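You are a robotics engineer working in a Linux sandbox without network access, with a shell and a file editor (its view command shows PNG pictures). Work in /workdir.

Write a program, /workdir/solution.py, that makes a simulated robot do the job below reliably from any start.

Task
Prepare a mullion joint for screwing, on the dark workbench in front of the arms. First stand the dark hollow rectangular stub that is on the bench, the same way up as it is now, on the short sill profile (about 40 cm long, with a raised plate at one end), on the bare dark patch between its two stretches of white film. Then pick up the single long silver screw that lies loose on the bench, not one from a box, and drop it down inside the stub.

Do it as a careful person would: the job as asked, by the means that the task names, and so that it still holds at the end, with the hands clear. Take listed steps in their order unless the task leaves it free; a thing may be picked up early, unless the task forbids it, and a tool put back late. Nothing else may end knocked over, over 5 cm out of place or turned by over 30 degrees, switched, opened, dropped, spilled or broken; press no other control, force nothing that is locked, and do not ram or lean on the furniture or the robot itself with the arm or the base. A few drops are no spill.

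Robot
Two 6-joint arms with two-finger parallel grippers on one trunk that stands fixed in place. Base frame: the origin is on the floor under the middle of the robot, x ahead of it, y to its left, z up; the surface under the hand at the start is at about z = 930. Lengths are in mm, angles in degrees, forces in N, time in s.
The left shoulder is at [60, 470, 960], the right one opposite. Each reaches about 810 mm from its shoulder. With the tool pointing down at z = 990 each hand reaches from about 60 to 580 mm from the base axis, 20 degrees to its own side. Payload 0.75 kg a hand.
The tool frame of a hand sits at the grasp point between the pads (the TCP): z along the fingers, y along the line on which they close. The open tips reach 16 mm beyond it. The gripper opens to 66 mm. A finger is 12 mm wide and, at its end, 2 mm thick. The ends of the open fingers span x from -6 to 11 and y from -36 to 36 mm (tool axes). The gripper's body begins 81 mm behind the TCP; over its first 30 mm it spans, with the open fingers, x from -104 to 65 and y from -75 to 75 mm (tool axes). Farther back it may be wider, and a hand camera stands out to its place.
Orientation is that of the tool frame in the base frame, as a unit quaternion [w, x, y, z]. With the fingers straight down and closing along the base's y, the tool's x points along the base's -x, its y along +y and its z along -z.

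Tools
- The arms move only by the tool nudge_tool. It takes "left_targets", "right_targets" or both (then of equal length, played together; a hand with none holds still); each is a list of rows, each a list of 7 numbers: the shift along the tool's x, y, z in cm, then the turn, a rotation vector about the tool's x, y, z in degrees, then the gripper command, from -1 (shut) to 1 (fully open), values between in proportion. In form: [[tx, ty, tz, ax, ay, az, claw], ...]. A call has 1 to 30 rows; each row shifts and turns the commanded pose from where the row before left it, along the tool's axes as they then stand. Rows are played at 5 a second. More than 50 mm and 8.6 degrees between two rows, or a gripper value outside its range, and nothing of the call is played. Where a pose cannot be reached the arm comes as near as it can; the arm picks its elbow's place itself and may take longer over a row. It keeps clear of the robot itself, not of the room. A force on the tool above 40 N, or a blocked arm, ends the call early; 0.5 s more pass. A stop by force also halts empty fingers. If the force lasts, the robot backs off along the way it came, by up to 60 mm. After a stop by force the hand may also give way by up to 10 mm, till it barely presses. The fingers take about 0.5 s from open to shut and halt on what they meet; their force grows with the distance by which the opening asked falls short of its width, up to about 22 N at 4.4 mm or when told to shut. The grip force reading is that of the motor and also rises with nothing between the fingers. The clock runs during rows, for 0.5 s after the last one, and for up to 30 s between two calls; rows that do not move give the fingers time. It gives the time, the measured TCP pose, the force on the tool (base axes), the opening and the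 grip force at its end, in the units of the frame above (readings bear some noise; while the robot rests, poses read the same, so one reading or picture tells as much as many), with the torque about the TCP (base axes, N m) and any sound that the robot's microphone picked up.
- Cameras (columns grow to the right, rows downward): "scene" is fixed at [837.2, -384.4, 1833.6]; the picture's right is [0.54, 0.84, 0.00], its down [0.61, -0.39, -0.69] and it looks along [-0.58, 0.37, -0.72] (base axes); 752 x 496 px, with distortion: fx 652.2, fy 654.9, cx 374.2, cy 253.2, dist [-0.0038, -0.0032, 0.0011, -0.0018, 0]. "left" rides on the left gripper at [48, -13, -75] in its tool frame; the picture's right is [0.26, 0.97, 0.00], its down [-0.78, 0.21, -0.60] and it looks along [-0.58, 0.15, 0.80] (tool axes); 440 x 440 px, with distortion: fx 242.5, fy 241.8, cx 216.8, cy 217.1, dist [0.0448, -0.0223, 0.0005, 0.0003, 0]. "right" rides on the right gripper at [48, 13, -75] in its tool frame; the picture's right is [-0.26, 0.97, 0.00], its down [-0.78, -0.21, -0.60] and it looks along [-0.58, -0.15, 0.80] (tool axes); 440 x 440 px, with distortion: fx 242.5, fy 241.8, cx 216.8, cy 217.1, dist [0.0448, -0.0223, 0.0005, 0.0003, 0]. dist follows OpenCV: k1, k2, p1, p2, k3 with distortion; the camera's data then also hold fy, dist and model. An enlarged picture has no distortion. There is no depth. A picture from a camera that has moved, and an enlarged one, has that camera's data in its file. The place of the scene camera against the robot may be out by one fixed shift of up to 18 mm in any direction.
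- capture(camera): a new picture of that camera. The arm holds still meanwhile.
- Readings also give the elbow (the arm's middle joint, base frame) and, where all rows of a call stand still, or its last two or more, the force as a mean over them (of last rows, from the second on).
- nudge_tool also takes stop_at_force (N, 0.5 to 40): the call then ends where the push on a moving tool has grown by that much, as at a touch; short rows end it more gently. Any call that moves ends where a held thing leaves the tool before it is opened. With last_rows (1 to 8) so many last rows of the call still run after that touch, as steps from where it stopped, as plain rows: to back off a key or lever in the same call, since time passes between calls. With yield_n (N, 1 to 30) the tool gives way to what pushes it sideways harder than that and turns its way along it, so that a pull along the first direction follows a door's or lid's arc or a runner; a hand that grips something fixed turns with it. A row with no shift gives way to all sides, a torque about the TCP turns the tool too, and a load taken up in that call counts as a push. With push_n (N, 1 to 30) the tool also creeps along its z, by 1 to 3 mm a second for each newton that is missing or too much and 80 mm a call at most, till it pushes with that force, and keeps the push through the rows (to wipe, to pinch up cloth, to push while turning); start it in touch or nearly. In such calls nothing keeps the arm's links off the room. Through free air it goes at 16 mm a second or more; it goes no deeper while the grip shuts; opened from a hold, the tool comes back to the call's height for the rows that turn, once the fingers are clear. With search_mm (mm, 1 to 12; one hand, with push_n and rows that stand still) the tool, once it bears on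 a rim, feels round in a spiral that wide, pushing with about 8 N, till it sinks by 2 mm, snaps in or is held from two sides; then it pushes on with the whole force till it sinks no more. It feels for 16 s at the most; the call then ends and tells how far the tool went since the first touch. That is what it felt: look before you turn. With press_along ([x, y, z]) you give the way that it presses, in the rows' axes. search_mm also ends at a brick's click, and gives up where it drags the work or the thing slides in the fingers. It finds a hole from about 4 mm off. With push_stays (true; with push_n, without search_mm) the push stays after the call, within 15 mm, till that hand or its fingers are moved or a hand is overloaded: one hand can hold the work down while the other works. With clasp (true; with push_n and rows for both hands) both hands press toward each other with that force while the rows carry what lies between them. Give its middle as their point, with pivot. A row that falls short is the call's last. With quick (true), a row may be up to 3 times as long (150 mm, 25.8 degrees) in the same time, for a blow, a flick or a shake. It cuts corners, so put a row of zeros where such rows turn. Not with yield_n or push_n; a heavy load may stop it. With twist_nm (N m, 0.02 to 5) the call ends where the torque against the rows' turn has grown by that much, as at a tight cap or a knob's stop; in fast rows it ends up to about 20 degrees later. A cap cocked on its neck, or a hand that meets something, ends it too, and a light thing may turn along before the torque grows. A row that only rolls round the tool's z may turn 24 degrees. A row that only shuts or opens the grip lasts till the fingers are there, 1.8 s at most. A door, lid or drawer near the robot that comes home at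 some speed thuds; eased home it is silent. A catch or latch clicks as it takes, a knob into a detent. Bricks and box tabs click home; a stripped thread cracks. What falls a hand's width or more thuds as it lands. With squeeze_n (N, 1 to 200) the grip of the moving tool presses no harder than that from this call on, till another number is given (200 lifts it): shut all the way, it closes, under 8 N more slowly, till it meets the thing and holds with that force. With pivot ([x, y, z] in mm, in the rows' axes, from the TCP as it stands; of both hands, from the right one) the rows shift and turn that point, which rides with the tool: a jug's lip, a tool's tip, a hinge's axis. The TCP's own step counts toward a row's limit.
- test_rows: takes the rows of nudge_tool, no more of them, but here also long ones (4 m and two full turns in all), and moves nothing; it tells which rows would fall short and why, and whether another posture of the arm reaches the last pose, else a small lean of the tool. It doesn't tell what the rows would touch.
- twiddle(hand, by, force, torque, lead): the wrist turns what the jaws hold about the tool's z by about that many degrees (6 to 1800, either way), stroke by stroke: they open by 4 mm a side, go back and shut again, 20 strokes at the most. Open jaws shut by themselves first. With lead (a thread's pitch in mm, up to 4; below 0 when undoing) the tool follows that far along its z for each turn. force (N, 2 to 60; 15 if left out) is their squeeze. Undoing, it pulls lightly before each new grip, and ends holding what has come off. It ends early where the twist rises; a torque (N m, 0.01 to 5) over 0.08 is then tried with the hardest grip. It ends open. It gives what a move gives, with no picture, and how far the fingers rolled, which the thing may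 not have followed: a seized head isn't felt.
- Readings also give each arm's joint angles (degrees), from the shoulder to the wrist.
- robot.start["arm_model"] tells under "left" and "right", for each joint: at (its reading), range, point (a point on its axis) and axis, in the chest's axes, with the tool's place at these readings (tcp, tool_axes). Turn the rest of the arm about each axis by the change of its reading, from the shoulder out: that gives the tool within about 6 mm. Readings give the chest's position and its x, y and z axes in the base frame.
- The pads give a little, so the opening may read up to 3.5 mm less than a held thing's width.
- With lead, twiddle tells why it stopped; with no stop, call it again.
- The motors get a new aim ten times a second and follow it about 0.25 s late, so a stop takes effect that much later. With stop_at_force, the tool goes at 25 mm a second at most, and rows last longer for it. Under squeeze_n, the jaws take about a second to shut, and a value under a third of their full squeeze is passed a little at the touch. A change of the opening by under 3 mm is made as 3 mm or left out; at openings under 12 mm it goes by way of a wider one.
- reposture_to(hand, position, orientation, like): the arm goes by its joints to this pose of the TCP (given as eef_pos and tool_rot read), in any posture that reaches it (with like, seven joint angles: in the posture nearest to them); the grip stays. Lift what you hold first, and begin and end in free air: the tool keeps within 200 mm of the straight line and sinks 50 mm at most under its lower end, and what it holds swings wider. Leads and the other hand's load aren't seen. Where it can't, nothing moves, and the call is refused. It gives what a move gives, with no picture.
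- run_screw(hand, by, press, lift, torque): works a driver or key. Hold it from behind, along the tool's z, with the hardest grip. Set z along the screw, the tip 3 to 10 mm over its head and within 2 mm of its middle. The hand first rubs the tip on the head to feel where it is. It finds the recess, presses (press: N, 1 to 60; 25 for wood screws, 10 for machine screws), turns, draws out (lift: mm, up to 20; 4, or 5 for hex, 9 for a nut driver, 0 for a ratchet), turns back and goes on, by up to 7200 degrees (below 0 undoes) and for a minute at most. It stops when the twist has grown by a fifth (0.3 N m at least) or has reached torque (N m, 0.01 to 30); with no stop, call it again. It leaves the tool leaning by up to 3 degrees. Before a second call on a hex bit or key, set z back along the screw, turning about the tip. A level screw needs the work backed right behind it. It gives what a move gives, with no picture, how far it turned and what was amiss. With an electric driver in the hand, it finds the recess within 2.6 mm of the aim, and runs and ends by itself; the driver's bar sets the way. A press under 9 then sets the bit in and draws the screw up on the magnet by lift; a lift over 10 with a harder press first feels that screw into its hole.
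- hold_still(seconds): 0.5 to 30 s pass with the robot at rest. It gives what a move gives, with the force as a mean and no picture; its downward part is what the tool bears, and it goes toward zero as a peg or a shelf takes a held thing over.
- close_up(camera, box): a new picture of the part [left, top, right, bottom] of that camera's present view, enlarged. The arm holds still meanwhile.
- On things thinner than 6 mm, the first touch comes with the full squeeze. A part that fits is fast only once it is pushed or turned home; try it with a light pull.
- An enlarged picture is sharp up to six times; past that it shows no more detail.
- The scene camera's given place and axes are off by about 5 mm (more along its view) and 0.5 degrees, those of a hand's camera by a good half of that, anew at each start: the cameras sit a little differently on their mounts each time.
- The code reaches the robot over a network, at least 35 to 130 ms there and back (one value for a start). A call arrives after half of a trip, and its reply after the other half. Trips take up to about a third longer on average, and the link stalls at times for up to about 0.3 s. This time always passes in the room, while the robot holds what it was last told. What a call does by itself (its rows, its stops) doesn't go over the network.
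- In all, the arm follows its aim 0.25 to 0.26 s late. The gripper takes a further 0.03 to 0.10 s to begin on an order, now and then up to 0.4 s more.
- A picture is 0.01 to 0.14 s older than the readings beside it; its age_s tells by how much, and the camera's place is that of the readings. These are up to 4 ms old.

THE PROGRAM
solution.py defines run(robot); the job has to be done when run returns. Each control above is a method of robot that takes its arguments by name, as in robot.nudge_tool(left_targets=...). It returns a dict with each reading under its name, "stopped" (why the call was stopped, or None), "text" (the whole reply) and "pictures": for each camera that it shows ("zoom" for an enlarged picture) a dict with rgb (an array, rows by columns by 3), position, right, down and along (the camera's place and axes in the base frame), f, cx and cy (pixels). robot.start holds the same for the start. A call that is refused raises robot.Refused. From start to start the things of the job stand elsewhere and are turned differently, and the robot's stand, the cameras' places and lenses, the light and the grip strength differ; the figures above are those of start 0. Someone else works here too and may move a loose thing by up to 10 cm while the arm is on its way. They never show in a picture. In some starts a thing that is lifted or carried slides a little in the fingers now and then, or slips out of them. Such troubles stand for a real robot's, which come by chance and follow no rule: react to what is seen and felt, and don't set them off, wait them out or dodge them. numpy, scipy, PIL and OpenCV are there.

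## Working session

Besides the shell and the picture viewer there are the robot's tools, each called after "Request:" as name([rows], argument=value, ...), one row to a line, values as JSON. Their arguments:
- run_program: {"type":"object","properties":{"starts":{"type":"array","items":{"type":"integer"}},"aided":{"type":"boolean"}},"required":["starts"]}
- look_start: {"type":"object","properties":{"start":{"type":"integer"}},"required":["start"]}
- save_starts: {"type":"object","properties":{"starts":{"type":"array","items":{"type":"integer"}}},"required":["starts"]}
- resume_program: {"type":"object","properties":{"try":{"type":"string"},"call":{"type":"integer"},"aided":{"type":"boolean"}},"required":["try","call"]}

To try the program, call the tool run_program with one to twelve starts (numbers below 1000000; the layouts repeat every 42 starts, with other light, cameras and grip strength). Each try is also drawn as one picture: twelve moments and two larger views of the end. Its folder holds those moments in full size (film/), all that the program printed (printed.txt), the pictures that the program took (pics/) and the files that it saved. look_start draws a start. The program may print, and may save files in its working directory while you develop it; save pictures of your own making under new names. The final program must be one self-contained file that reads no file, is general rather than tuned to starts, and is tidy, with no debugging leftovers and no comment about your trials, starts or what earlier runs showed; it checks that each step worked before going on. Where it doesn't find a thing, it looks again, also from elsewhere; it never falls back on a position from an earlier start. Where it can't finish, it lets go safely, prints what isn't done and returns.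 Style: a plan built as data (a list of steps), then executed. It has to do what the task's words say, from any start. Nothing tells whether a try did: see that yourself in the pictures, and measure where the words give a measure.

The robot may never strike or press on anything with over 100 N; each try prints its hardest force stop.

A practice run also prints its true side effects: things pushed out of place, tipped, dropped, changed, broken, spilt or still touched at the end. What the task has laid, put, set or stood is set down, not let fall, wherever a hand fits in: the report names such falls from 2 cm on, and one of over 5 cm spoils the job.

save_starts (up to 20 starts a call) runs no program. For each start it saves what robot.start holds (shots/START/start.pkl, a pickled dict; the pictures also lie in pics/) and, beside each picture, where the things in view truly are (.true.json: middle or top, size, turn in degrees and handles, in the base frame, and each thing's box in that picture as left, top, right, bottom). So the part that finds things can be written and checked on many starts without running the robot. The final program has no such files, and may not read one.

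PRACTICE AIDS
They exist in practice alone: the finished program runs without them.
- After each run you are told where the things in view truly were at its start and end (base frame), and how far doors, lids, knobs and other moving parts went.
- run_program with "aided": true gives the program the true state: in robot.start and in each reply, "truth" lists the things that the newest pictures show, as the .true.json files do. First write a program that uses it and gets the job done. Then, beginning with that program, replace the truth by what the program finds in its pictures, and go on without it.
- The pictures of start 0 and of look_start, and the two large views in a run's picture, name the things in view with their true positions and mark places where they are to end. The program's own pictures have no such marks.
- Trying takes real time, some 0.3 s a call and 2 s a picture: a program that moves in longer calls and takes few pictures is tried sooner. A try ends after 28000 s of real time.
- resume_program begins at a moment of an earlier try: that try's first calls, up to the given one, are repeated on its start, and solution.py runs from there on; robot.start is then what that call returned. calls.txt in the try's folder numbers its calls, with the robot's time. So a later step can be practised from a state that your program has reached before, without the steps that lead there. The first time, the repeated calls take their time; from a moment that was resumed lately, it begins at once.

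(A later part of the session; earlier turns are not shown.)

Request:
run_program(starts=[105,106,108,110,111,115,116,121,124,87,88,90], aided=true)

```text
start 105: the program ran to its end; ended at 117 s after 72 calls; force stops 0; side effects: none; picture: runs/018_start105/film.png
truly, at the start (base frame, mm): grey mullion stub middle [305.0, 109.0, 955.0], turned -105.0 degrees; sill profile top top [550.0, 240.0, 975.0], turned 180.0 degrees; long screw middle [439.0, 44.0, 934.0], turned 180.0 degrees; grey mullion stub bore top [306.0, 113.0, 930.0], turned -105.0 degrees; sill end channel middle [548.0, 354.0, 959.0], slid to 9.0 (shut 0.0, open 20.0); black-topped battery middle [575.0, -473.0, 953.0], turned -95.0 degrees; scrap tin middle [560.0, -330.0, 960.0], turned -180.0 degrees; aluminium scrap middle [560.0, -349.0, 939.0], turned -90.0 degrees; short sill profile middle [550.0, 150.0, 952.0], turned 180.0 degrees; aluminium scrap middle [560.0, -330.0, 939.0], turned -90.0 degrees; aluminium scrap middle [560.0, -311.0, 939.0], turned -90.0 degrees; front sill screw middle [550.0, 50.0, 964.0], turned 180.0 degrees; battery charger plug middle [690.0, -637.0, 1060.0], turned -180.0 degrees; grey air screwdriver direction switch middle [560.0, -190.0, 953.0], slid to 0.0 (shut 0.0, open 12.0); second connector far cheek middle [630.0, 481.0, 947.0], slid to 3.2 (shut 0.0, open 3.0); second connector screw middle [630.0, 500.0, 959.0], turned to 1800.0 degrees (shut 0.0, open 1800.0)
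truly, at the end (base frame, mm): grey mullion stub middle [550.0, 257.0, 1000.0], turned 0.0 degrees; sill profile top top [550.0, 240.0, 975.0], turned 180.0 degrees; long screw middle [554.0, 257.0, 979.0], turned 180.0 degrees; grey mullion stub bore top [546.0, 257.0, 975.0], turned 0.0 degrees; black-topped battery middle [575.0, -473.0, 953.0], turned -95.0 degrees; sill end channel middle [548.0, 354.0, 959.0], slid to 9.0 (shut 0.0, open 20.0); scrap tin middle [560.0, -330.0, 960.0], turned -180.0 degrees; aluminium scrap middle [560.0, -349.0, 939.0], turned -90.0 degrees; aluminium scrap middle [560.0, -330.0, 939.0], turned -90.0 degrees; aluminium scrap middle [560.0, -311.0, 939.0], turned -90.0 degrees; second connector screw middle [630.0, 500.0, 959.0], turned to 1800.0 degrees (shut 0.0, open 1800.0); second connector far cheek middle [630.0, 481.0, 947.0], slid to 3.2 (shut 0.0, open 3.0); second connector near cheek middle [630.0, 519.0, 947.0], slid to 3.2 (shut 0.0, open 3.0); mullion connector middle [630.0, 500.0, 945.0], turned 180.0 degrees; hand screwdriver middle [645.0, 649.0, 945.0], turned -12.0 degrees; battery charger plug middle [690.0, -637.0, 1060.0], turned -180.0 degrees
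truly, parts that move: sill end channel slides from 0 (shut) to 20 (open) mm: 9 at the start, 9 to 9 on the way, 9 at the end; grey air screwdriver direction switch slides from 0 (shut) to 12 (open) mm: 0 at the start, 0 to 0 on the way, 0 at the end; second connector far cheek slides from 0 (shut) to 3 (open) mm: 3.2 at the start, 3.2 to 3.2 on the way, 3.2 at the end; second connector screw turns from 0 (shut) to 1800 (open) degrees: 1800 at the start, 1800 to 1800 on the way, 1800 at the end; second connector near cheek slides from 0 (shut) to 3 (open) mm: 3.2 at the start, 3.2 to 3.2 on the way, 3.2 at the end; grey air screwdriver spindle turns from 0 (shut) to 360 (open) degrees: 0 at the start, 0 to 0 on the way, 0 at the end; grey air screwdriver trigger slides from 0 (shut) to 6 (open) mm: -0 at the start, -0 to -0 on the way, -0 at the end
Done: find the sill and the stub
Done: stand the stub on the bare patch
Done: find the screw
Done: drop the screw into the stub
Done: take the hands clear

start 106: the program ran to its end; ended at 106 s after 67 calls; force stops 0; side effects: none; picture: runs/018_start106/film.png
truly, at the start (base frame, mm): grey mullion stub middle [285.0, 89.0, 955.0], turned -71.0 degrees; sill profile top top [550.0, 140.0, 975.0], turned 180.0 degrees; long screw middle [428.0, -60.0, 934.0], turned -40.0 degrees; grey mullion stub bore top [284.0, 93.0, 930.0], turned -71.0 degrees; sill end channel middle [548.0, 254.0, 959.0], slid to 9.0 (shut 0.0, open 20.0); scrap tin middle [560.0, -430.0, 960.0], turned -180.0 degrees; short sill profile middle [550.0, 50.0, 952.0], turned 180.0 degrees; black-topped battery middle [575.0, -573.0, 953.0], turned -95.0 degrees; front sill screw middle [550.0, -50.0, 964.0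], turned 180.0 degrees; grey air screwdriver middle [673.0, -259.0, 947.0], turned 90.0 degrees; rear sill screw middle [550.0, -110.0, 964.0], turned 180.0 degrees; second connector far cheek middle [630.0, 381.0, 947.0], slid to 3.2 (shut 0.0, open 3.0); second connector screw middle [630.0, 400.0, 959.0], turned to 1800.0 degrees (shut 0.0, open 1800.0)
truly, at the end (base frame, mm): grey mullion stub middle [552.0, 156.0, 1000.0], turned 0.0 degrees; sill profile top top [550.0, 140.0, 975.0], turned -180.0 degrees; long screw middle [542.0, 157.0, 979.0], turned 0.0 degrees; grey mullion stub bore top [548.0, 156.0, 975.0], turned 0.0 degrees; scrap tin middle [560.0, -430.0, 960.0], turned -180.0 degrees; black-topped battery middle [575.0, -573.0, 953.0], turned -95.0 degrees; hand screwdriver middle [645.0, 549.0, 945.0], turned -12.0 degrees; grey air screwdriver direction switch middle [560.0, -290.0, 953.0], slid to 0.0 (shut 0.0, open 12.0); sill end channel middle [548.0, 254.0, 959.0], slid to 9.0 (shut 0.0, open 20.0); second connector screw middle [630.0, 400.0, 959.0], turned to 1800.0 degrees (shut 0.0, open 1800.0); second connector near cheek middle [630.0, 419.0, 947.0], slid to 3.2 (shut 0.0, open 3.0); mullion connector middle [630.0, 400.0, 945.0], turned 180.0 degrees; second connector far cheek middle [630.0, 381.0, 947.0], slid to 3.2 (shut 0.0, open 3.0); grey air screwdriver middle [673.0, -259.0, 947.0], turned 90.0 degrees
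truly, parts that move: sill end channel slides from 0 (shut) to 20 (open) mm: 9 at the start, 9 to 9 on the way, 9 at the end; second connector far cheek slides from 0 (shut) to 3 (open) mm: 3.2 at the start, 3.2 to 3.2 on the way, 3.2 at the end; second connector screw turns from 0 (shut) to 1800 (open) degrees: 1800 at the start, 1800 to 1800 on the way, 1800 at the end; second connector near cheek slides from 0 (shut) to 3 (open) mm: 3.2 at the start, 3.2 to 3.2 on the way, 3.2 at the end; grey air screwdriver spindle turns from 0 (shut) to 360 (open) degrees: 0 at the start, 0 to 0 on the way, 0 at the end; grey air screwdriver direction switch slides from 0 (shut) to 12 (open) mm: 0 at the start, 0 to 0 on the way, 0 at the end; grey air screwdriver trigger slides from 0 (shut) to 6 (open) mm: -0 at the start, -0 to -0 on the way, -0 at the end
Done: find the sill and the stub
Done: stand the stub on the bare patch
Done: find the screw
Done: drop the screw into the stub
Done: take the hands clear

start 108: the program ran to its end; ended at 117 s after 68 calls; force stops 0; side effects: none; picture: runs/018_start108/film.png
truly, at the start (base frame, mm): grey mullion stub middle [348.0, 143.0, 955.0], turned 54.0 degrees; sill profile top top [550.0, 240.0, 975.0], turned 180.0 degrees; long screw middle [398.0, 47.0, 934.0], turned 40.0 degrees; grey mullion stub bore top [346.0, 140.0, 930.0], turned 54.0 degrees; sill end channel middle [548.0, 354.0, 959.0], slid to 9.0 (shut 0.0, open 20.0); black-topped battery middle [575.0, -473.0, 953.0], turned -95.0 degrees; scrap tin middle [560.0, -330.0, 960.0], turned -180.0 degrees; aluminium scrap middle [560.0, -349.0, 939.0], turned -90.0 degrees; short sill profile middle [550.0, 150.0, 952.0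], turned 180.0 degrees; front sill screw middle [550.0, 50.0, 964.0], turned 180.0 degrees; battery charger plug middle [690.0, -637.0, 1060.0], turned -180.0 degrees; grey air screwdriver direction switch middle [560.0, -190.0, 953.0], slid to 0.0 (shut 0.0, open 12.0); second connector far cheek middle [630.0, 481.0, 947.0], slid to 3.2 (shut 0.0, open 3.0); second connector screw middle [630.0, 500.0, 959.0], turned to 1800.0 degrees (shut 0.0, open 1800.0)
truly, at the end (base frame, mm): grey mullion stub middle [549.0, 255.0, 1000.0], turned -179.0 degrees; sill profile top top [550.0, 240.0, 975.0], turned 180.0 degrees; long screw middle [547.0, 254.0, 979.0], turned 0.0 degrees; grey mullion stub bore top [553.0, 255.0, 975.0], turned -179.0 degrees; black-topped battery middle [575.0, -473.0, 953.0], turned -95.0 degrees; sill end channel middle [548.0, 354.0, 959.0], slid to 9.0 (shut 0.0, open 20.0); scrap tin middle [560.0, -330.0, 960.0], turned -180.0 degrees; aluminium scrap middle [560.0, -349.0, 939.0], turned -90.0 degrees; second connector screw middle [630.0, 500.0, 959.0], turned to 1800.0 degrees (shut 0.0, open 1800.0); second connector far cheek middle [630.0, 481.0, 947.0], slid to 3.2 (shut 0.0, open 3.0); second connector near cheek middle [630.0, 519.0, 947.0], slid to 3.2 (shut 0.0, open 3.0); mullion connector middle [630.0, 500.0, 945.0], turned 180.0 degrees; battery charger plug middle [690.0, -637.0, 1060.0], turned -180.0 degrees; grey air screwdriver direction switch middle [560.0, -190.0, 953.0], slid to 0.0 (shut 0.0, open 12.0)
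truly, parts that move: sill end channel slides from 0 (shut) to 20 (open) mm: 9 at the start, 9 to 9 on the way, 9 at the end; grey air screwdriver direction switch slides from 0 (shut) to 12 (open) mm: 0 at the start, 0 to 0 on the way, 0 at the end; second connector far cheek slides from 0 (shut) to 3 (open) mm: 3.2 at the start, 3.2 to 3.2 on the way, 3.2 at the end; second connector screw turns from 0 (shut) to 1800 (open) degrees: 1800 at the start, 1800 to 1800 on the way, 1800 at the end; second connector near cheek slides from 0 (shut) to 3 (open) mm: 3.2 at the start, 3.2 to 3.2 on the way, 3.2 at the end; grey air screwdriver spindle turns from 0 (shut) to 360 (open) degrees: 0 at the start, 0 to 0 on the way, 0 at the end; grey air screwdriver trigger slides from 0 (shut) to 6 (open) mm: -0 at the start, -0 to -0 on the way, -0 at the end; spray bottle trigger turns from 0 (shut) to 20 (open) degrees: -0 at the start, -0 to -0 on the way, -0 at the end
Done: find the sill and the stub
Done: stand the stub on the bare patch
Done: find the screw
Done: drop the screw into the stub
Done: take the hands clear

start 110: the program ran to its end; ended at 553 s after 165 calls; force stops 0; side effects: stub tipped; picture: runs/018_start110/film.png
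truly, at the start (base frame, mm): grey mullion stub middle [422.0, 218.0, 955.0], turned 140.0 degrees; sill profile top top [600.0, 240.0, 975.0], turned 180.0 degrees; long screw middle [462.0, 31.0, 934.0], turned 127.0 degrees; sill end channel middle [598.0, 354.0, 959.0], slid to 9.0 (shut 0.0, open 20.0); black-topped battery middle [625.0, -473.0, 953.0], turned -95.0 degrees; scrap tin middle [610.0, -330.0, 960.0], turned -180.0 degrees; aluminium scrap middle [610.0, -349.0, 939.0], turned -90.0 degrees; aluminium scrap middle [610.0, -330.0, 939.0], turned -90.0 degrees; short sill profile middle [600.0, 150.0, 952.0], turned 180.0 degrees; aluminium scrap middle [610.0, -311.0, 939.0], turned -90.0 degrees; front sill screw middle [600.0, 50.0, 964.0], turned 180.0 degrees
truly, at the end (base frame, mm): grey mullion stub middle [507.0, 243.0, 988.0], turned 161.0 degrees; sill profile top top [600.0, 240.0, 975.0], turned 180.0 degrees; long screw middle [462.0, 31.0, 934.0], turned 127.0 degrees; grey mullion stub bore top [526.0, 236.0, 973.0], turned 161.0 degrees; sill end channel middle [598.0, 354.0, 959.0], slid to 9.0 (shut 0.0, open 20.0); black-topped battery middle [625.0, -473.0, 953.0], turned -95.0 degrees; scrap tin middle [610.0, -330.0, 960.0], turned -180.0 degrees; aluminium scrap middle [610.0, -349.0, 939.0], turned -90.0 degrees; aluminium scrap middle [610.0, -330.0, 939.0], turned -90.0 degrees; aluminium scrap middle [610.0, -311.0, 939.0], turned -90.0 degrees; second connector far cheek middle [680.0, 481.0, 947.0], slid to 3.2 (shut 0.0, open 3.0); mullion connector middle [680.0, 500.0, 945.0], turned 180.0 degrees
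truly, parts that move: sill end channel slides from 0 (shut) to 20 (open) mm: 9 at the start, 9 to 9 on the way, 9 at the end; second connector far cheek slides from 0 (shut) to 3 (open) mm: 3.2 at the start, 3.2 to 3.2 on the way, 3.2 at the end; second connector near cheek slides from 0 (shut) to 3 (open) mm: 3.2 at the start, 3.2 to 3.2 on the way, 3.2 at the end; grey air screwdriver spindle turns from 0 (shut) to 360 (open) degrees: 0 at the start, 0 to 0 on the way, 0 at the end; grey air screwdriver direction switch slides from 0 (shut) to 12 (open) mm: 0 at the start, 0 to 0 on the way, 0 at the end; grey air screwdriver trigger slides from 0 (shut) to 6 (open) mm: -0 at the start, -0 to -0 on the way, -0 at the end; second connector screw turns from 0 (shut) to 1800 (open) degrees: 1800 at the start, 1800 to 1800 on the way, 1800 at the end
Trying to stand the stub on the bare patch: stopped in row 17 (left hand): the held thing left the tool; the commanded pose is now the measured one
NOT DONE: find the sill and the stub
NOT DONE: stand the stub on the bare patch
Done: find the screw
NOT DONE: drop the screw into the stub
Done: take the hands clear

start 111: the program ran to its end; ended at 227 s after 122 calls; force stops 0; side effects: none; picture: runs/018_start111/film.png
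truly, at the start (base frame, mm): grey mullion stub middle [335.0, 3.0, 955.0], turned -132.0 degrees; sill profile top top [550.0, 40.0, 975.0], turned 180.0 degrees; long screw middle [445.0, -141.0, 934.0], turned 33.0 degrees; grey mullion stub bore top [338.0, 6.0, 930.0], turned -132.0 degrees; front sill screw middle [550.0, -150.0, 964.0], turned 180.0 degrees; rear sill screw middle [550.0, -210.0, 964.0], turned 180.0 degrees; short sill profile middle [550.0, -50.0, 952.0], turned 180.0 degrees; hand screwdriver middle [645.0, 449.0, 945.0], turned -12.0 degrees; grey air screwdriver spindle middle [585.0, -269.0, 951.0], turned to 0.0 degrees (shut 0.0, open 360.0); second connector near cheek middle [630.0, 318.0, 947.0], slid to 3.2 (shut 0.0, open 3.0); second connector screw middle [630.0, 300.0, 959.0], turned to 1800.0 degrees (shut 0.0, open 1800.0); mullion connector middle [630.0, 300.0, 945.0], turned 180.0 degrees; second connector far cheek middle [630.0, 281.0, 947.0], slid to 3.2 (shut 0.0, open 3.0); sill end channel middle [548.0, 153.0, 959.0], slid to 9.0 (shut 0.0, open 20.0)
truly, at the end (base frame, mm): grey mullion stub middle [556.0, 54.0, 1000.0], turned -5.0 degrees; sill profile top top [550.0, 40.0, 975.0], turned 180.0 degrees; long screw middle [559.0, 50.0, 978.0], turned 169.0 degrees; grey mullion stub bore top [552.0, 55.0, 975.0], turned -5.0 degrees; scrap tin middle [560.0, -530.0, 960.0], turned 180.0 degrees; grey air screwdriver direction switch middle [560.0, -390.0, 953.0], slid to 0.0 (shut 0.0, open 12.0); grey air screwdriver middle [673.0, -359.0, 947.0], turned 90.0 degrees; black-topped battery middle [574.0, -674.0, 953.0], turned -95.0 degrees; grey air screwdriver trigger middle [624.0, -357.0, 950.0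], slid to -0.0 (shut 0.0, open 6.0); grey air screwdriver spindle middle [585.0, -269.0, 951.0], turned to 0.0 degrees (shut 0.0, open 360.0); second connector near cheek middle [630.0, 318.0, 947.0], slid to 3.2 (shut 0.0, open 3.0); second connector screw middle [630.0, 300.0, 959.0], turned to 1800.0 degrees (shut 0.0, open 1800.0); mullion connector middle [630.0, 300.0, 945.0], turned 180.0 degrees; second connector far cheek middle [630.0, 281.0, 947.0], slid to 3.2 (shut 0.0, open 3.0)
truly, parts that move: grey air screwdriver spindle turns from 0 (shut) to 360 (open) degrees: 0 at the start, 0 to 0 on the way, 0 at the end; second connector near cheek slides from 0 (shut) to 3 (open) mm: 3.2 at the start, 3.2 to 3.2 on the way, 3.2 at the end; second connector screw turns from 0 (shut) to 1800 (open) degrees: 1800 at the start, 1800 to 1800 on the way, 1800 at the end; second connector far cheek slides from 0 (shut) to 3 (open) mm: 3.2 at the start, 3.2 to 3.2 on the way, 3.2 at the end; sill end channel slides from 0 (shut) to 20 (open) mm: 9 at the start, 9 to 9 on the way, 9 at the end; grey air screwdriver direction switch slides from 0 (shut) to 12 (open) mm: 0 at the start, 0 to 0 on the way, 0 at the end; grey air screwdriver trigger slides from 0 (shut) to 6 (open) mm: -0 at the start, -0 to -0 on the way, -0 at the end; spray bottle trigger turns from 0 (shut) to 20 (open) degrees: -0 at the start, -0 to -0 on the way, -0 at the end
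Done: find the sill and the stub
Done: stand the stub on the bare patch
Done: find the screw
Done: drop the screw into the stub
Done: take the hands clear

start 115: the program ran to its end; ended at 218 s after 121 calls; force stops 0; side effects: none; picture: runs/018_start115/film.png
truly, at the start (base frame, mm): grey mullion stub middle [387.0, 15.0, 955.0], turned 63.0 degrees; sill profile top top [600.0, 90.0, 975.0], turned 180.0 degrees; long screw middle [453.0, -97.0, 934.0], turned -125.0 degrees; grey mullion stub bore top [385.0, 11.0, 930.0], turned 63.0 degrees; front sill screw middle [600.0, -100.0, 964.0], turned 180.0 degrees; rear sill screw middle [600.0, -160.0, 964.0], turned 180.0 degrees; short sill profile middle [600.0, 0.0, 952.0], turned 180.0 degrees; sill end channel middle [598.0, 203.0, 959.0], slid to 9.0 (shut 0.0, open 20.0); grey air screwdriver spindle middle [635.0, -219.0, 951.0], turned to 0.0 degrees (shut 0.0, open 360.0)
truly, at the end (base frame, mm): grey mullion stub middle [602.0, 103.0, 1000.0], turned 175.0 degrees; sill profile top top [600.0, 90.0, 975.0], turned 180.0 degrees; long screw middle [597.0, 103.0, 979.0], turned -5.0 degrees; grey mullion stub bore top [606.0, 103.0, 975.0], turned 175.0 degrees; scrap tin middle [610.0, -480.0, 960.0], turned 180.0 degrees; aluminium scrap middle [610.0, -480.0, 939.0], turned -90.0 degrees; aluminium scrap middle [610.0, -499.0, 939.0], turned -90.0 degrees; grey air screwdriver direction switch middle [610.0, -340.0, 953.0], slid to 0.0 (shut 0.0, open 12.0); hand screwdriver middle [695.0, 499.0, 945.0], turned -12.0 degrees; black-topped battery middle [624.0, -624.0, 953.0], turned -95.0 degrees
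truly, parts that move: sill end channel slides from 0 (shut) to 20 (open) mm: 9 at the start, 9 to 9 on the way, 9 at the end; grey air screwdriver spindle turns from 0 (shut) to 360 (open) degrees: 0 at the start, 0 to 0 on the way, 0 at the end; grey air screwdriver direction switch slides from 0 (shut) to 12 (open) mm: 0 at the start, 0 to 0 on the way, 0 at the end; second connector near cheek slides from 0 (shut) to 3 (open) mm: 3.2 at the start, 3.2 to 3.2 on the way, 3.2 at the end; grey air screwdriver trigger slides from 0 (shut) to 6 (open) mm: -0 at the start, -0 to -0 on the way, -0 at the end; second connector far cheek slides from 0 (shut) to 3 (open) mm: 3.2 at the start, 3.2 to 3.2 on the way, 3.2 at the end
Done: find the sill and the stub
Done: stand the stub on the bare patch
Done: find the screw
Done: drop the screw into the stub
Done: take the hands clear

start 116: the program ran to its end; ended at 121 s after 67 calls; force stops 0; side effects: none; picture: runs/018_start116/film.png
truly, at the start (base frame, mm): grey mullion stub middle [442.0, 60.0, 955.0], turned -173.0 degrees; sill profile top top [600.0, 90.0, 975.0], turned 180.0 degrees; long screw middle [475.0, -85.0, 934.0], turned -49.0 degrees; grey mullion stub bore top [446.0, 60.0, 930.0], turned -173.0 degrees; scrap tin middle [610.0, -480.0, 960.0], turned -180.0 degrees; aluminium scrap middle [610.0, -480.0, 939.0], turned -90.0 degrees; aluminium scrap middle [610.0, -499.0, 939.0], turned -90.0 degrees; grey air screwdriver direction switch middle [610.0, -340.0, 953.0], slid to 0.0 (shut 0.0, open 12.0); sill end channel middle [598.0, 204.0, 959.0], slid to 9.0 (shut 0.0, open 20.0); black-topped battery middle [625.0, -623.0, 953.0], turned -95.0 degrees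; short sill profile middle [600.0, 0.0, 952.0], turned 180.0 degrees; grey air screwdriver middle [723.0, -309.0, 947.0], turned 90.0 degrees; front sill screw middle [600.0, -100.0, 964.0], turned 180.0 degrees
truly, at the end (base frame, mm): grey mullion stub middle [602.0, 105.0, 1000.0], turned 175.0 degrees; long screw middle [596.0, 107.0, 979.0], turned 0.0 degrees; grey mullion stub bore top [606.0, 105.0, 975.0], turned 175.0 degrees; scrap tin middle [610.0, -480.0, 960.0], turned -180.0 degrees; aluminium scrap middle [610.0, -480.0, 939.0], turned -90.0 degrees; aluminium scrap middle [610.0, -499.0, 939.0], turned -90.0 degrees; grey air screwdriver direction switch middle [610.0, -340.0, 953.0], slid to 0.0 (shut 0.0, open 12.0); black-topped battery middle [625.0, -623.0, 953.0], turned -95.0 degrees; grey air screwdriver middle [723.0, -309.0, 947.0], turned 90.0 degrees
truly, parts that move: grey air screwdriver direction switch slides from 0 (shut) to 12 (open) mm: 0 at the start, 0 to 0 on the way, 0 at the end; sill end channel slides from 0 (shut) to 20 (open) mm: 9 at the start, 9 to 9 on the way, 9 at the end; second connector far cheek slides from 0 (shut) to 3 (open) mm: 3.2 at the start, 3.2 to 3.2 on the way, 3.2 at the end; grey air screwdriver spindle turns from 0 (shut) to 360 (open) degrees: 0 at the start, 0 to 0 on the way, 0 at the end; grey air screwdriver trigger slides from 0 (shut) to 6 (open) mm: -0 at the start, -0 to -0 on the way, -0 at the end
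Done: find the sill and the stub
Done: stand the stub on the bare patch
Done: find the screw
Done: drop the screw into the stub
Done: take the hands clear

start 121: the program ran to its end; ended at 140 s after 85 calls; force stops 0; side effects: none; picture: runs/018_start121/film.png
truly, at the start (base frame, mm): grey mullion stub middle [322.0, 125.0, 955.0], turned 86.0 degrees; sill profile top top [550.0, 140.0, 975.0], turned 180.0 degrees; long screw middle [417.0, -62.0, 934.0], turned 172.0 degrees; grey mullion stub bore top [322.0, 121.0, 930.0], turned 86.0 degrees; scrap tin middle [560.0, -430.0, 960.0], turned -180.0 degrees; sill end channel middle [548.0, 254.0, 959.0], slid to 9.0 (shut 0.0, open 20.0); black-topped battery middle [575.0, -573.0, 953.0], turned -95.0 degrees; short sill profile middle [550.0, 50.0, 952.0], turned 180.0 degrees; front sill screw middle [550.0, -50.0, 964.0], turned 180.0 degrees; grey air screwdriver middle [673.0, -259.0, 947.0], turned 90.0 degrees; second connector far cheek middle [630.0, 381.0, 947.0], slid to 3.2 (shut 0.0, open 3.0); second connector screw middle [630.0, 400.0, 959.0], turned to 1800.0 degrees (shut 0.0, open 1800.0)
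truly, at the end (base frame, mm): grey mullion stub middle [551.0, 157.0, 1000.0], turned 180.0 degrees; sill profile top top [550.0, 140.0, 975.0], turned 180.0 degrees; long screw middle [552.0, 157.0, 979.0], turned 179.0 degrees; grey mullion stub bore top [555.0, 157.0, 975.0], turned 180.0 degrees; scrap tin middle [560.0, -430.0, 960.0], turned -180.0 degrees; black-topped battery middle [575.0, -573.0, 953.0], turned -95.0 degrees; hand screwdriver middle [645.0, 549.0, 945.0], turned -12.0 degrees; sill end channel middle [548.0, 254.0, 959.0], slid to 9.0 (shut 0.0, open 20.0); second connector screw middle [630.0, 400.0, 959.0], turned to 1800.0 degrees (shut 0.0, open 1800.0); second connector near cheek middle [630.0, 419.0, 947.0], slid to 3.2 (shut 0.0, open 3.0); mullion connector middle [630.0, 400.0, 945.0], turned 180.0 degrees; second connector far cheek middle [630.0, 381.0, 947.0], slid to 3.2 (shut 0.0, open 3.0); grey air screwdriver middle [673.0, -259.0, 947.0], turned 90.0 degrees
truly, parts that move: sill end channel slides from 0 (shut) to 20 (open) mm: 9 at the start, 9 to 9 on the way, 9 at the end; second connector far cheek slides from 0 (shut) to 3 (open) mm: 3.2 at the start, 3.2 to 3.2 on the way, 3.2 at the end; second connector screw turns from 0 (shut) to 1800 (open) degrees: 1800 at the start, 1800 to 1800 on the way, 1800 at the end; second connector near cheek slides from 0 (shut) to 3 (open) mm: 3.2 at the start, 3.2 to 3.2 on the way, 3.2 at the end; grey air screwdriver spindle turns from 0 (shut) to 360 (open) degrees: 0 at the start, 0 to 0 on the way, 0 at the end; grey air screwdriver direction switch slides from 0 (shut) to 12 (open) mm: 0 at the start, 0 to 0 on the way, 0 at the end; grey air screwdriver trigger slides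 from 0 (shut) to 6 (open) mm: -0 at the start, -0 to -0 on the way, -0 at the end
Trying to stand the stub on the bare patch: stopped in row 9 (left hand): the held thing left the tool; the commanded pose is now the measured one
Done: find the sill and the stub
Done: stand the stub on the bare patch
Done: find the screw
Done: drop the screw into the stub
Done: take the hands clear

start 124: the program ran to its end; ended at 98 s after 66 calls; force stops 0; side effects: none; picture: runs/018_start124/film.png
truly, at the start (base frame, mm): grey mullion stub middle [386.0, 283.0, 955.0], turned 147.0 degrees; sill profile top top [550.0, 240.0, 975.0], turned 180.0 degrees; long screw middle [403.0, 60.0, 934.0], turned -13.0 degrees; grey mullion stub bore top [389.0, 281.0, 930.0], turned 147.0 degrees; black-topped battery middle [575.0, -473.0, 953.0], turned -95.0 degrees; scrap tin middle [560.0, -330.0, 960.0], turned -180.0 degrees; aluminium scrap middle [560.0, -349.0, 939.0], turned -90.0 degrees; aluminium scrap middle [560.0, -330.0, 939.0], turned -90.0 degrees; sill end channel middle [548.0, 354.0, 959.0], slid to 9.0 (shut 0.0, open 20.0); short sill profile middle [550.0, 150.0, 952.0], turned 180.0 degrees; battery charger plug middle [690.0, -637.0, 1060.0], turned -180.0 degrees; grey air screwdriver direction switch middle [560.0, -190.0, 953.0], slid to 0.0 (shut 0.0, open 12.0)
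truly, at the end (base frame, mm): grey mullion stub middle [552.0, 254.0, 1000.0], turned -180.0 degrees; sill profile top top [550.0, 240.0, 975.0], turned 180.0 degrees; long screw middle [548.0, 254.0, 979.0], turned 1.0 degrees; grey mullion stub bore top [556.0, 254.0, 975.0], turned -180.0 degrees; black-topped battery middle [575.0, -473.0, 953.0], turned -95.0 degrees; sill end channel middle [548.0, 354.0, 959.0], slid to 9.0 (shut 0.0, open 20.0); scrap tin middle [560.0, -330.0, 960.0], turned -180.0 degrees; aluminium scrap middle [560.0, -349.0, 939.0], turned -90.0 degrees; aluminium scrap middle [560.0, -330.0, 939.0], turned -90.0 degrees; second connector screw middle [630.0, 500.0, 959.0], turned to 1800.0 degrees (shut 0.0, open 1800.0); second connector far cheek middle [630.0, 481.0, 947.0], slid to 3.2 (shut 0.0, open 3.0); second connector near cheek middle [630.0, 519.0, 947.0], slid to 3.2 (shut 0.0, open 3.0); mullion connector middle [630.0, 500.0, 945.0], turned 180.0 degrees; hand screwdriver middle [645.0, 649.0, 945.0], turned -12.0 degrees; battery charger plug middle [690.0, -637.0, 1060.0], turned -180.0 degrees; grey air screwdriver direction switch middle [560.0, -190.0, 953.0], slid to 0.0 (shut 0.0, open 12.0)
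truly, parts that move: sill end channel slides from 0 (shut) to 20 (open) mm: 9 at the start, 9 to 9 on the way, 9 at the end; grey air screwdriver direction switch slides from 0 (shut) to 12 (open) mm: 0 at the start, 0 to 0 on the way, 0 at the end; second connector screw turns from 0 (shut) to 1800 (open) degrees: 1800 at the start, 1800 to 1800 on the way, 1800 at the end; second connector far cheek slides from 0 (shut) to 3 (open) mm: 3.2 at the start, 3.2 to 3.2 on the way, 3.2 at the end; second connector near cheek slides from 0 (shut) to 3 (open) mm: 3.2 at the start, 3.2 to 3.2 on the way, 3.2 at the end; grey air screwdriver spindle turns from 0 (shut) to 360 (open) degrees: 0 at the start, 0 to 0 on the way, 0 at the end; grey air screwdriver trigger slides from 0 (shut) to 6 (open) mm: -0 at the start, -0 to -0 on the way, -0 at the end
Done: find the sill and the stub
Done: stand the stub on the bare patch
Done: find the screw
Done: drop the screw into the stub
Done: take the hands clear

start 87: the program ran to its end; ended at 269 s after 155 calls; force stops 0; side effects: none; picture: runs/018_start87/film.png
truly, at the start (base frame, mm): grey mullion stub middle [406.0, 83.0, 955.0], turned 70.0 degrees; sill profile top top [600.0, 190.0, 975.0], turned 180.0 degrees; long screw middle [490.0, 0.0, 934.0], turned 25.0 degrees; grey mullion stub bore top [405.0, 79.0, 930.0], turned 70.0 degrees; scrap tin middle [610.0, -380.0, 960.0], turned -180.0 degrees; black-topped battery middle [625.0, -523.0, 953.0], turned -95.0 degrees; short sill profile middle [600.0, 100.0, 952.0], turned 180.0 degrees; front sill screw middle [600.0, 0.0, 964.0], turned 180.0 degrees; grey air screwdriver direction switch middle [610.0, -240.0, 953.0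], slid to 0.0 (shut 0.0, open 12.0); sill end channel middle [598.0, 304.0, 959.0], slid to 9.0 (shut 0.0, open 20.0)
truly, at the end (base frame, mm): grey mullion stub middle [601.0, 206.0, 1000.0], turned -179.0 degrees; sill profile top top [600.0, 190.0, 975.0], turned 180.0 degrees; long screw middle [610.0, 205.0, 979.0], turned -179.0 degrees; grey mullion stub bore top [605.0, 206.0, 975.0], turned -179.0 degrees; scrap tin middle [610.0, -380.0, 960.0], turned -180.0 degrees; black-topped battery middle [625.0, -523.0, 953.0], turned -95.0 degrees; sill end channel middle [598.0, 304.0, 959.0], slid to 9.0 (shut 0.0, open 20.0); hand screwdriver middle [695.0, 599.0, 945.0], turned -12.0 degrees; second connector screw middle [680.0, 450.0, 959.0], turned to 1800.0 degrees (shut 0.0, open 1800.0); second connector near cheek middle [680.0, 469.0, 947.0], slid to 3.2 (shut 0.0, open 3.0); second connector far cheek middle [680.0, 431.0, 947.0], slid to 3.2 (shut 0.0, open 3.0); mullion connector middle [680.0, 450.0, 945.0], turned 180.0 degrees
truly, parts that move: grey air screwdriver direction switch slides from 0 (shut) to 12 (open) mm: 0 at the start, 0 to 0 on the way, 0 at the end; sill end channel slides from 0 (shut) to 20 (open) mm: 9 at the start, 9 to 9 on the way, 9 at the end; second connector near cheek slides from 0 (shut) to 3 (open) mm: 3.2 at the start, 3.2 to 3.2 on the way, 3.2 at the end; second connector far cheek slides from 0 (shut) to 3 (open) mm: 3.2 at the start, 3.2 to 3.2 on the way, 3.2 at the end; grey air screwdriver spindle turns from 0 (shut) to 360 (open) degrees: 0 at the start, 0 to 0 on the way, 0 at the end; grey air screwdriver trigger slides from 0 (shut) to 6 (open) mm: -0 at the start, -0 to -0 on the way, -0 at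 the end; second connector screw turns from 0 (shut) to 1800 (open) degrees: 1800 at the start, 1800 to 1800 on the way, 1800 at the end; spray bottle trigger turns from 0 (shut) to 20 (open) degrees: -0 at the start, -0 to -0 on the way, -0 at the end
Trying to stand the stub on the bare patch: stopped in row 6 (left hand): the held thing left the tool; the commanded pose is now the measured one
Trying to drop the screw into the stub: the screw is not in the fingers
Done: find the sill and the stub
Done: stand the stub on the bare patch
Done: find the screw
Done: drop the screw into the stub
Done: take the hands clear

start 88: the program ran to its end; ended at 141 s after 76 calls; force stops 0; side effects: none; picture: runs/018_start88/film.png
truly, at the start (base frame, mm): grey mullion stub middle [352.0, -36.0, 955.0], turned -42.0 degrees; sill profile top top [550.0, 40.0, 975.0], turned 180.0 degrees; long screw middle [432.0, -136.0, 934.0], turned -57.0 degrees; grey mullion stub bore top [349.0, -33.0, 930.0], turned -42.0 degrees; front sill screw middle [550.0, -150.0, 964.0], turned 180.0 degrees; hand screwdriver middle [645.0, 449.0, 945.0], turned -12.0 degrees; short sill profile middle [550.0, -50.0, 952.0], turned 180.0 degrees; grey air screwdriver spindle middle [585.0, -269.0, 951.0], turned to 0.0 degrees (shut 0.0, open 360.0); second connector near cheek middle [630.0, 318.0, 947.0], slid to 3.2 (shut 0.0, open 3.0); second connector screw middle [630.0, 300.0, 959.0], turned to 1800.0 degrees (shut 0.0, open 1800.0); mullion connector middle [630.0, 300.0, 945.0], turned 180.0 degrees; second connector far cheek middle [630.0, 281.0, 947.0], slid to 3.2 (shut 0.0, open 3.0)
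truly, at the end (base frame, mm): grey mullion stub middle [554.0, 53.0, 1000.0], turned -5.0 degrees; sill profile top top [550.0, 40.0, 975.0], turned 180.0 degrees; long screw middle [548.0, 54.0, 979.0], turned -6.0 degrees; scrap tin middle [560.0, -530.0, 960.0], turned 180.0 degrees; grey air screwdriver direction switch middle [560.0, -390.0, 953.0], slid to 0.0 (shut 0.0, open 12.0); hand screwdriver middle [645.0, 449.0, 945.0], turned -12.0 degrees; grey air screwdriver middle [673.0, -359.0, 947.0], turned 90.0 degrees; black-topped battery middle [574.0, -674.0, 953.0], turned -95.0 degrees; grey air screwdriver trigger middle [624.0, -357.0, 950.0], slid to -0.0 (shut 0.0, open 6.0); grey air screwdriver spindle middle [585.0, -269.0, 951.0], turned to 0.0 degrees (shut 0.0, open 360.0); second connector near cheek middle [630.0, 318.0, 947.0], slid to 3.2 (shut 0.0, open 3.0); second connector screw middle [630.0, 300.0, 959.0], turned to 1800.0 degrees (shut 0.0, open 1800.0); mullion connector middle [630.0, 300.0, 945.0], turned 180.0 degrees; second connector far cheek middle [630.0, 281.0, 947.0], slid to 3.2 (shut 0.0, open 3.0); sill end channel middle [548.0, 153.0, 959.0], slid to 9.0 (shut 0.0, open 20.0)
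truly, parts that move: grey air screwdriver spindle turns from 0 (shut) to 360 (open) degrees: 0 at the start, 0 to 0 on the way, 0 at the end; second connector near cheek slides from 0 (shut) to 3 (open) mm: 3.2 at the start, 3.2 to 3.2 on the way, 3.2 at the end; second connector screw turns from 0 (shut) to 1800 (open) degrees: 1800 at the start, 1800 to 1800 on the way, 1800 at the end; second connector far cheek slides from 0 (shut) to 3 (open) mm: 3.2 at the start, 3.2 to 3.2 on the way, 3.2 at the end; grey air screwdriver direction switch slides from 0 (shut) to 12 (open) mm: 0 at the start, 0 to 0 on the way, 0 at the end; grey air screwdriver trigger slides from 0 (shut) to 6 (open) mm: -0 at the start, -0 to -0 on the way, -0 at the end; sill end channel slides from 0 (shut) to 20 (open) mm: 9 at the start, 9 to 9 on the way, 9 at the end
Done: find the sill and the stub
Done: stand the stub on the bare patch
Done: find the screw
Done: drop the screw into the stub
Done: take the hands clear

start 90: the program ran to its end; ended at 102 s after 66 calls; force stops 0; side effects: none; picture: runs/018_start90/film.png
truly, at the start (base frame, mm): grey mullion stub middle [409.0, 99.0, 955.0], turned -29.0 degrees; sill profile top top [550.0, 190.0, 975.0], turned 180.0 degrees; long screw middle [413.0, -20.0, 934.0], turned 82.0 degrees; scrap tin middle [560.0, -380.0, 960.0], turned -180.0 degrees; black-topped battery middle [575.0, -523.0, 953.0], turned -95.0 degrees; sill end channel middle [548.0, 304.0, 959.0], slid to 9.0 (shut 0.0, open 20.0); short sill profile middle [550.0, 100.0, 952.0], turned 180.0 degrees; front sill screw middle [550.0, 0.0, 964.0], turned 180.0 degrees; grey air screwdriver direction switch middle [560.0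, -240.0, 953.0], slid to 0.0 (shut 0.0, open 12.0); rear sill screw middle [550.0, -60.0, 964.0], turned 180.0 degrees
truly, at the end (base frame, mm): grey mullion stub middle [553.0, 204.0, 1000.0], turned 0.0 degrees; sill profile top top [550.0, 190.0, 975.0], turned 180.0 degrees; long screw middle [551.0, 205.0, 979.0], turned -180.0 degrees; grey mullion stub bore top [549.0, 204.0, 975.0], turned 0.0 degrees; scrap tin middle [560.0, -380.0, 960.0], turned -180.0 degrees; black-topped battery middle [575.0, -523.0, 953.0], turned -95.0 degrees; sill end channel middle [548.0, 304.0, 959.0], slid to 9.0 (shut 0.0, open 20.0); second connector screw middle [630.0, 450.0, 959.0], turned to 1800.0 degrees (shut 0.0, open 1800.0); hand screwdriver middle [645.0, 599.0, 945.0], turned -12.0 degrees; second connector near cheek middle [630.0, 469.0, 947.0], slid to 3.2 (shut 0.0, open 3.0); second connector far cheek middle [630.0, 431.0, 947.0], slid to 3.2 (shut 0.0, open 3.0); grey air screwdriver direction switch middle [560.0, -240.0, 953.0], slid to 0.0 (shut 0.0, open 12.0); mullion connector middle [630.0, 450.0, 945.0], turned 180.0 degrees
truly, parts that move: sill end channel slides from 0 (shut) to 20 (open) mm: 9 at the start, 9 to 9 on the way, 9 at the end; grey air screwdriver direction switch slides from 0 (shut) to 12 (open) mm: 0 at the start, 0 to 0 on the way, 0 at the end; second connector screw turns from 0 (shut) to 1800 (open) degrees: 1800 at the start, 1800 to 1800 on the way, 1800 at the end; second connector near cheek slides from 0 (shut) to 3 (open) mm: 3.2 at the start, 3.2 to 3.2 on the way, 3.2 at the end; second connector far cheek slides from 0 (shut) to 3 (open) mm: 3.2 at the start, 3.2 to 3.2 on the way, 3.2 at the end; grey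 air screwdriver spindle turns from 0 (shut) to 360 (open) degrees: 0 at the start, 0 to 0 on the way, 0 at the end; grey air screwdriver trigger slides from 0 (shut) to 6 (open) mm: -0 at the start, -0 to -0 on the way, -0 at the end; spray bottle trigger turns from 0 (shut) to 20 (open) degrees: -0 at the start, -0 to -0 on the way, -0 at the end
Done: find the sill and the stub
Done: stand the stub on the bare patch
Done: find the screw
Done: drop the screw into the stub
Done: take the hands clear
```

```bash
cd /workdir; ls; wc -l src/*.py; cat runs/018_start110/printed.txt; head -60 runs/018_start110/trace.txt
```

```text
cat.py
dev.py
f.py
fing.pkl
fing.py
fing2.py
fing3.pkl
fing3.py
fr.pkl
head.py
lib.py
mk.sh
mont.py
obs.pkl
ok.py
pics
plot.py
runs
s.sh
shots
solution.py
src
src_old
start0
t1.py
t10.py
t11.py
t12.py
t13.py
t14.py
t15.py
t16.py
t17.py
t18.py
t19.py
t2.py
t20.py
t21.py
t22.py
t3.py
t4.py
t5.py
t6.py
t7.py
t8.py
t9.py
tab.py
v
   77 src/a_base.py
  165 src/b_view.py
  144 src/c_find.py
  146 src/d_kin.py
  173 src/e_arm.py
  160 src/f_world.py
  118 src/g_plan.py
  291 src/h_job.py
   81 src/z_trace.py
 1355 total
Trying to stand the stub on the bare patch: stopped in row 17 (left hand): the held thing left the tool; the commanded pose is now the measured one
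NOT DONE: find the sill and the stub
NOT DONE: stand the stub on the bare patch
Done: find the screw
NOT DONE: drop the screw into the stub
Done: take the hands clear
  1   0.0       truth  stub [422.0, 218.0, 955.0] 140.0 tilt 0
  1   0.0       truth screw [462.0, 31.0, 934.0] 127.0 tilt 0
  1   0.0     sight scene rim seen 1.00 agr 0.95 n 164
  1   0.0     record stub True pre None post [-1.1 -0.2  0.8  0.1  0.1  0. ] [407.5 223.5 980.0 y140.6] [ 0.  -2.  -1.3  0.1 -0.   0. ]
  1   0.0     sight scene film seen 1.00 agr 0.97 n 207
  1   0.0     record sill True pre None post [-0.5 -0.6  0.7  0.1  0.2  0.1] [581.6 266.0 975.0 y90.5] [ 0.1 -2.4 -1.6  0.2 -0.1  0.2]
  1   0.0     nosight left rim
  1   0.0     nosight left film
  1   0.0     sight scene rim seen 1.00 agr 0.95 n 164
  1   0.0     record stub True pre [-0.1 -0.   0.   0.1  0.  -0. ] post [-0.1 -0.   0.   0.1  0.  -0. ] [404.7 221.8 980.0 y140.6] [ 0.1 -2.5 -1.7  0.2 -0.1  0.2]
  1   0.0     sight scene film seen 0.98 agr 0.96 n 201
  1   0.0     record sill True pre [-0.7 -0.8  0.9  0.1  0.2  0.1] post [-0.5 -0.6  0.7  0.1  0.1  0.1] [581.0 265.4 975.0 y90.5] [ 0.1 -2.7 -1.9  0.2 -0.2  0.3]
  1   0.0 FIND_SCREW
  2   4.9     moved l 8 [299.8 471.1 1169.5 | -0.1 -0.2 -0.2] err [-0.2  1.1 -0.5] op 66.0 F [10. -1.  9.]
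  3   4.9       truth  stub [422.0, 218.0, 955.0] 140.0 tilt 0
  3   4.9       truth screw [462.0, 31.0, 934.0] 127.0 tilt 0
  4   4.9     screws scene [('0.96', '[-227.5 137.5 3.5 y39.1]'), ('0.96', '[-227.5 137.5 3.5 y39.1]')]
  4   4.9     near [('0.96', '[445.3 36.8 933.5 y129.5]'), ('0.96', '[445.3 36.8 933.5 y129.5]')]
  5   4.9     screws scene [('0.14', '[-95.0 130.6 3.5 y141.4]'), ('-0.12', '[-90.6 127.2 3.5 y142.3]')]
  5   4.9     near []
  6   4.9     screws scene []
  6   4.9     near []
  6   4.9 PICK_UP stub
  6   4.9   leg stub left cost 6.1 [0.0 0.0 -22.0 | 180.0 25.0 0.0] 66.0 [-5.0 0.0 50.0 y90.0]
  6   4.9 SURVEY
  8  14.6     moved l 37 [402.8 219.6 1092.5 | -36.1 0.1 0.4] err [-1.  -1.7  2.5] op 66.0 F [ 16. -12.  10.]
  9  14.6       truth  stub [422.0, 218.0, 955.0] 140.0 tilt 0
  9  14.6       truth screw [462.0, 31.0, 934.0] 127.0 tilt 0
  9  14.6     sight left rim seen 1.00 agr 1.00 n 173
  9  14.6     record stub True pre [20.6  3.   6.4 -3.  -1.7  1.2] post [ 0.   0.1 -0.  -0.9  0.1  0. ] [416.0 224.2 980.0 y140.3] [-0.4 -0.5 -0.2  2.2  2.3 -0.8  0.7 -0.5 -1.8]
  9  14.6     sight left film seen 0.65 agr 0.94 n 131
  9  14.6     record sill True pre [ 0.5 -0.5  5.6 -1.9 -1.3 -0.1] post [ 0.1 -0.5 -0.3 -0.2 -0.  -0.1] [600.4 271.0 975.0 y90.1] [-0.9 -0.4 -0.1  4.3  1.6 -0.8  1.1 -0.9 -1. ]
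 10  17.6     moved l 9 [515.4 73.9 1080.6 | -40.8 39.6 -0.1] err [ 0.3 -0.5 -1.6] op 66.0 F [ 19. -16.   7.]
 11  17.6       truth  stub [422.0, 218.0, 955.0] 140.0 tilt 0
 11  17.6       truth screw [462.0, 31.0, 934.0] 127.0 tilt 0
 11  17.6     sight left film seen 0.60 agr 0.95 n 122
 11  17.6     record sill True pre [ 4.1  6.6 -3.5  0.1 -0.   0.4] post [ 0.8  1.5  0.9  0.1 -0.2  0.3] [602.5 268.6 975.0 y90.1] [-0.9  0.3  0.3  4.3  0.4 -1.1  3.3 -1.2 -8. ]
 12  20.4     moved l 9 [555.6 272.9 1079.5 | -21.5 14.9 -0.3] err [ 1.1 -2.9 -1.7] op 66.0 F [-23.   8. -13.]
 13  20.4       truth  stub [422.0, 218.0, 955.0] 140.0 tilt 0
 13  20.4       truth screw [462.0, 31.0, 934.0] 127.0 tilt 0
 13  20.4     sight left film seen 0.43 agr 1.00 n 91
 13  20.4     record sill True pre [-1.6 -1.7  0.5 -0.7  0.1 -0.1] post [-0.2 -0.3  0.1 -0.6 -0.  -0. ] [598.9 267.3 975.0 y90.3] [-1.  -0.1  0.7  4.3  0.3 -1.2  3.7 -3.9 -7.4]
 14  26.0     moved l 23 [410.1 235.9 1034.6 | -39.6 25.4 -0.0] err [-0.4  2.4 -0.2] op 66.0 F [ 2. -0.  7.]
 14  26.0 CONFIRM stub
 15  26.0       truth  stub [422.0, 218.0, 955.0] 140.0 tilt 0
 15  26.0       truth screw [462.0, 31.0, 934.0] 127.0 tilt 0
 15  26.0     sight left rim seen 0.96 agr 1.00 n 166
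 15  26.0     record stub True pre [-1.8 -1.5  0.7  0.1 -0.1  0.3] post [-0.3 -0.6  0.  -0.1 -0.2  0.2] [421.3 223.2 980.0 y140.3] [-0.9  0.2  0.   4.1  0.6 -1.1  4.4 -3.9 -6.6]
 15  26.0     sight left film seen 0.64 agr 0.99 n 135
 15  26.0     record sill True pre [ 0.5 -2.7 -0.3 -0.3 -0.3  0.3] post [ 0.4 -2.4 -0.4 -0.3 -0.3  0.3] [598.7 266.6 975.0 y90.3] [-0.9  0.3 -0.1  4.1  0.7 -1.1  4.7 -4.1 -6.7]
 15  26.0   leg stub left cost 5.5 [0.0 0.0 -22.0 | 180.0 25.0 0.0] 66.0 [-5.0 0.0 50.0 y90.0]
 15  26.0     grip 66.0 -> 66.0 [412.1 234.7 1036.4 | -39.5 25.4 -0.2]
 16  27.7     moved l 2 [412.9 230.9 1015.4 | -39.3 25.1 -0.2] err [-0.1  0.6 -0.2] op 66.0 F [2. 0. 6.]
 17  30.1     moved l 9 [420.5 222.5 957.2 | -39.7 25.1 -0.3] err [-1.  -0.8 -0.8] op 66.0 F [ 1. -2.  6.]
 18  31.7     grip 0 -> 53.4 [420.5 222.6 956.8 | -39.6 25.1 -0.2]
 19  33.1     moved l 4 [419.1 223.8 975.7 | -39.4 24.9 -0.1] err [-1.4  1.1 -3.2] op 53.4 F [  1.  -1. -10.]
 19  33.1 SET_DOWN stub
 20  37.6 STOPPED stopped in row 17 (left hand): the held thing left the tool; the commanded pose is now the measured one
 20  37.6 RECOVER
 20  37.6 LET_GO
```

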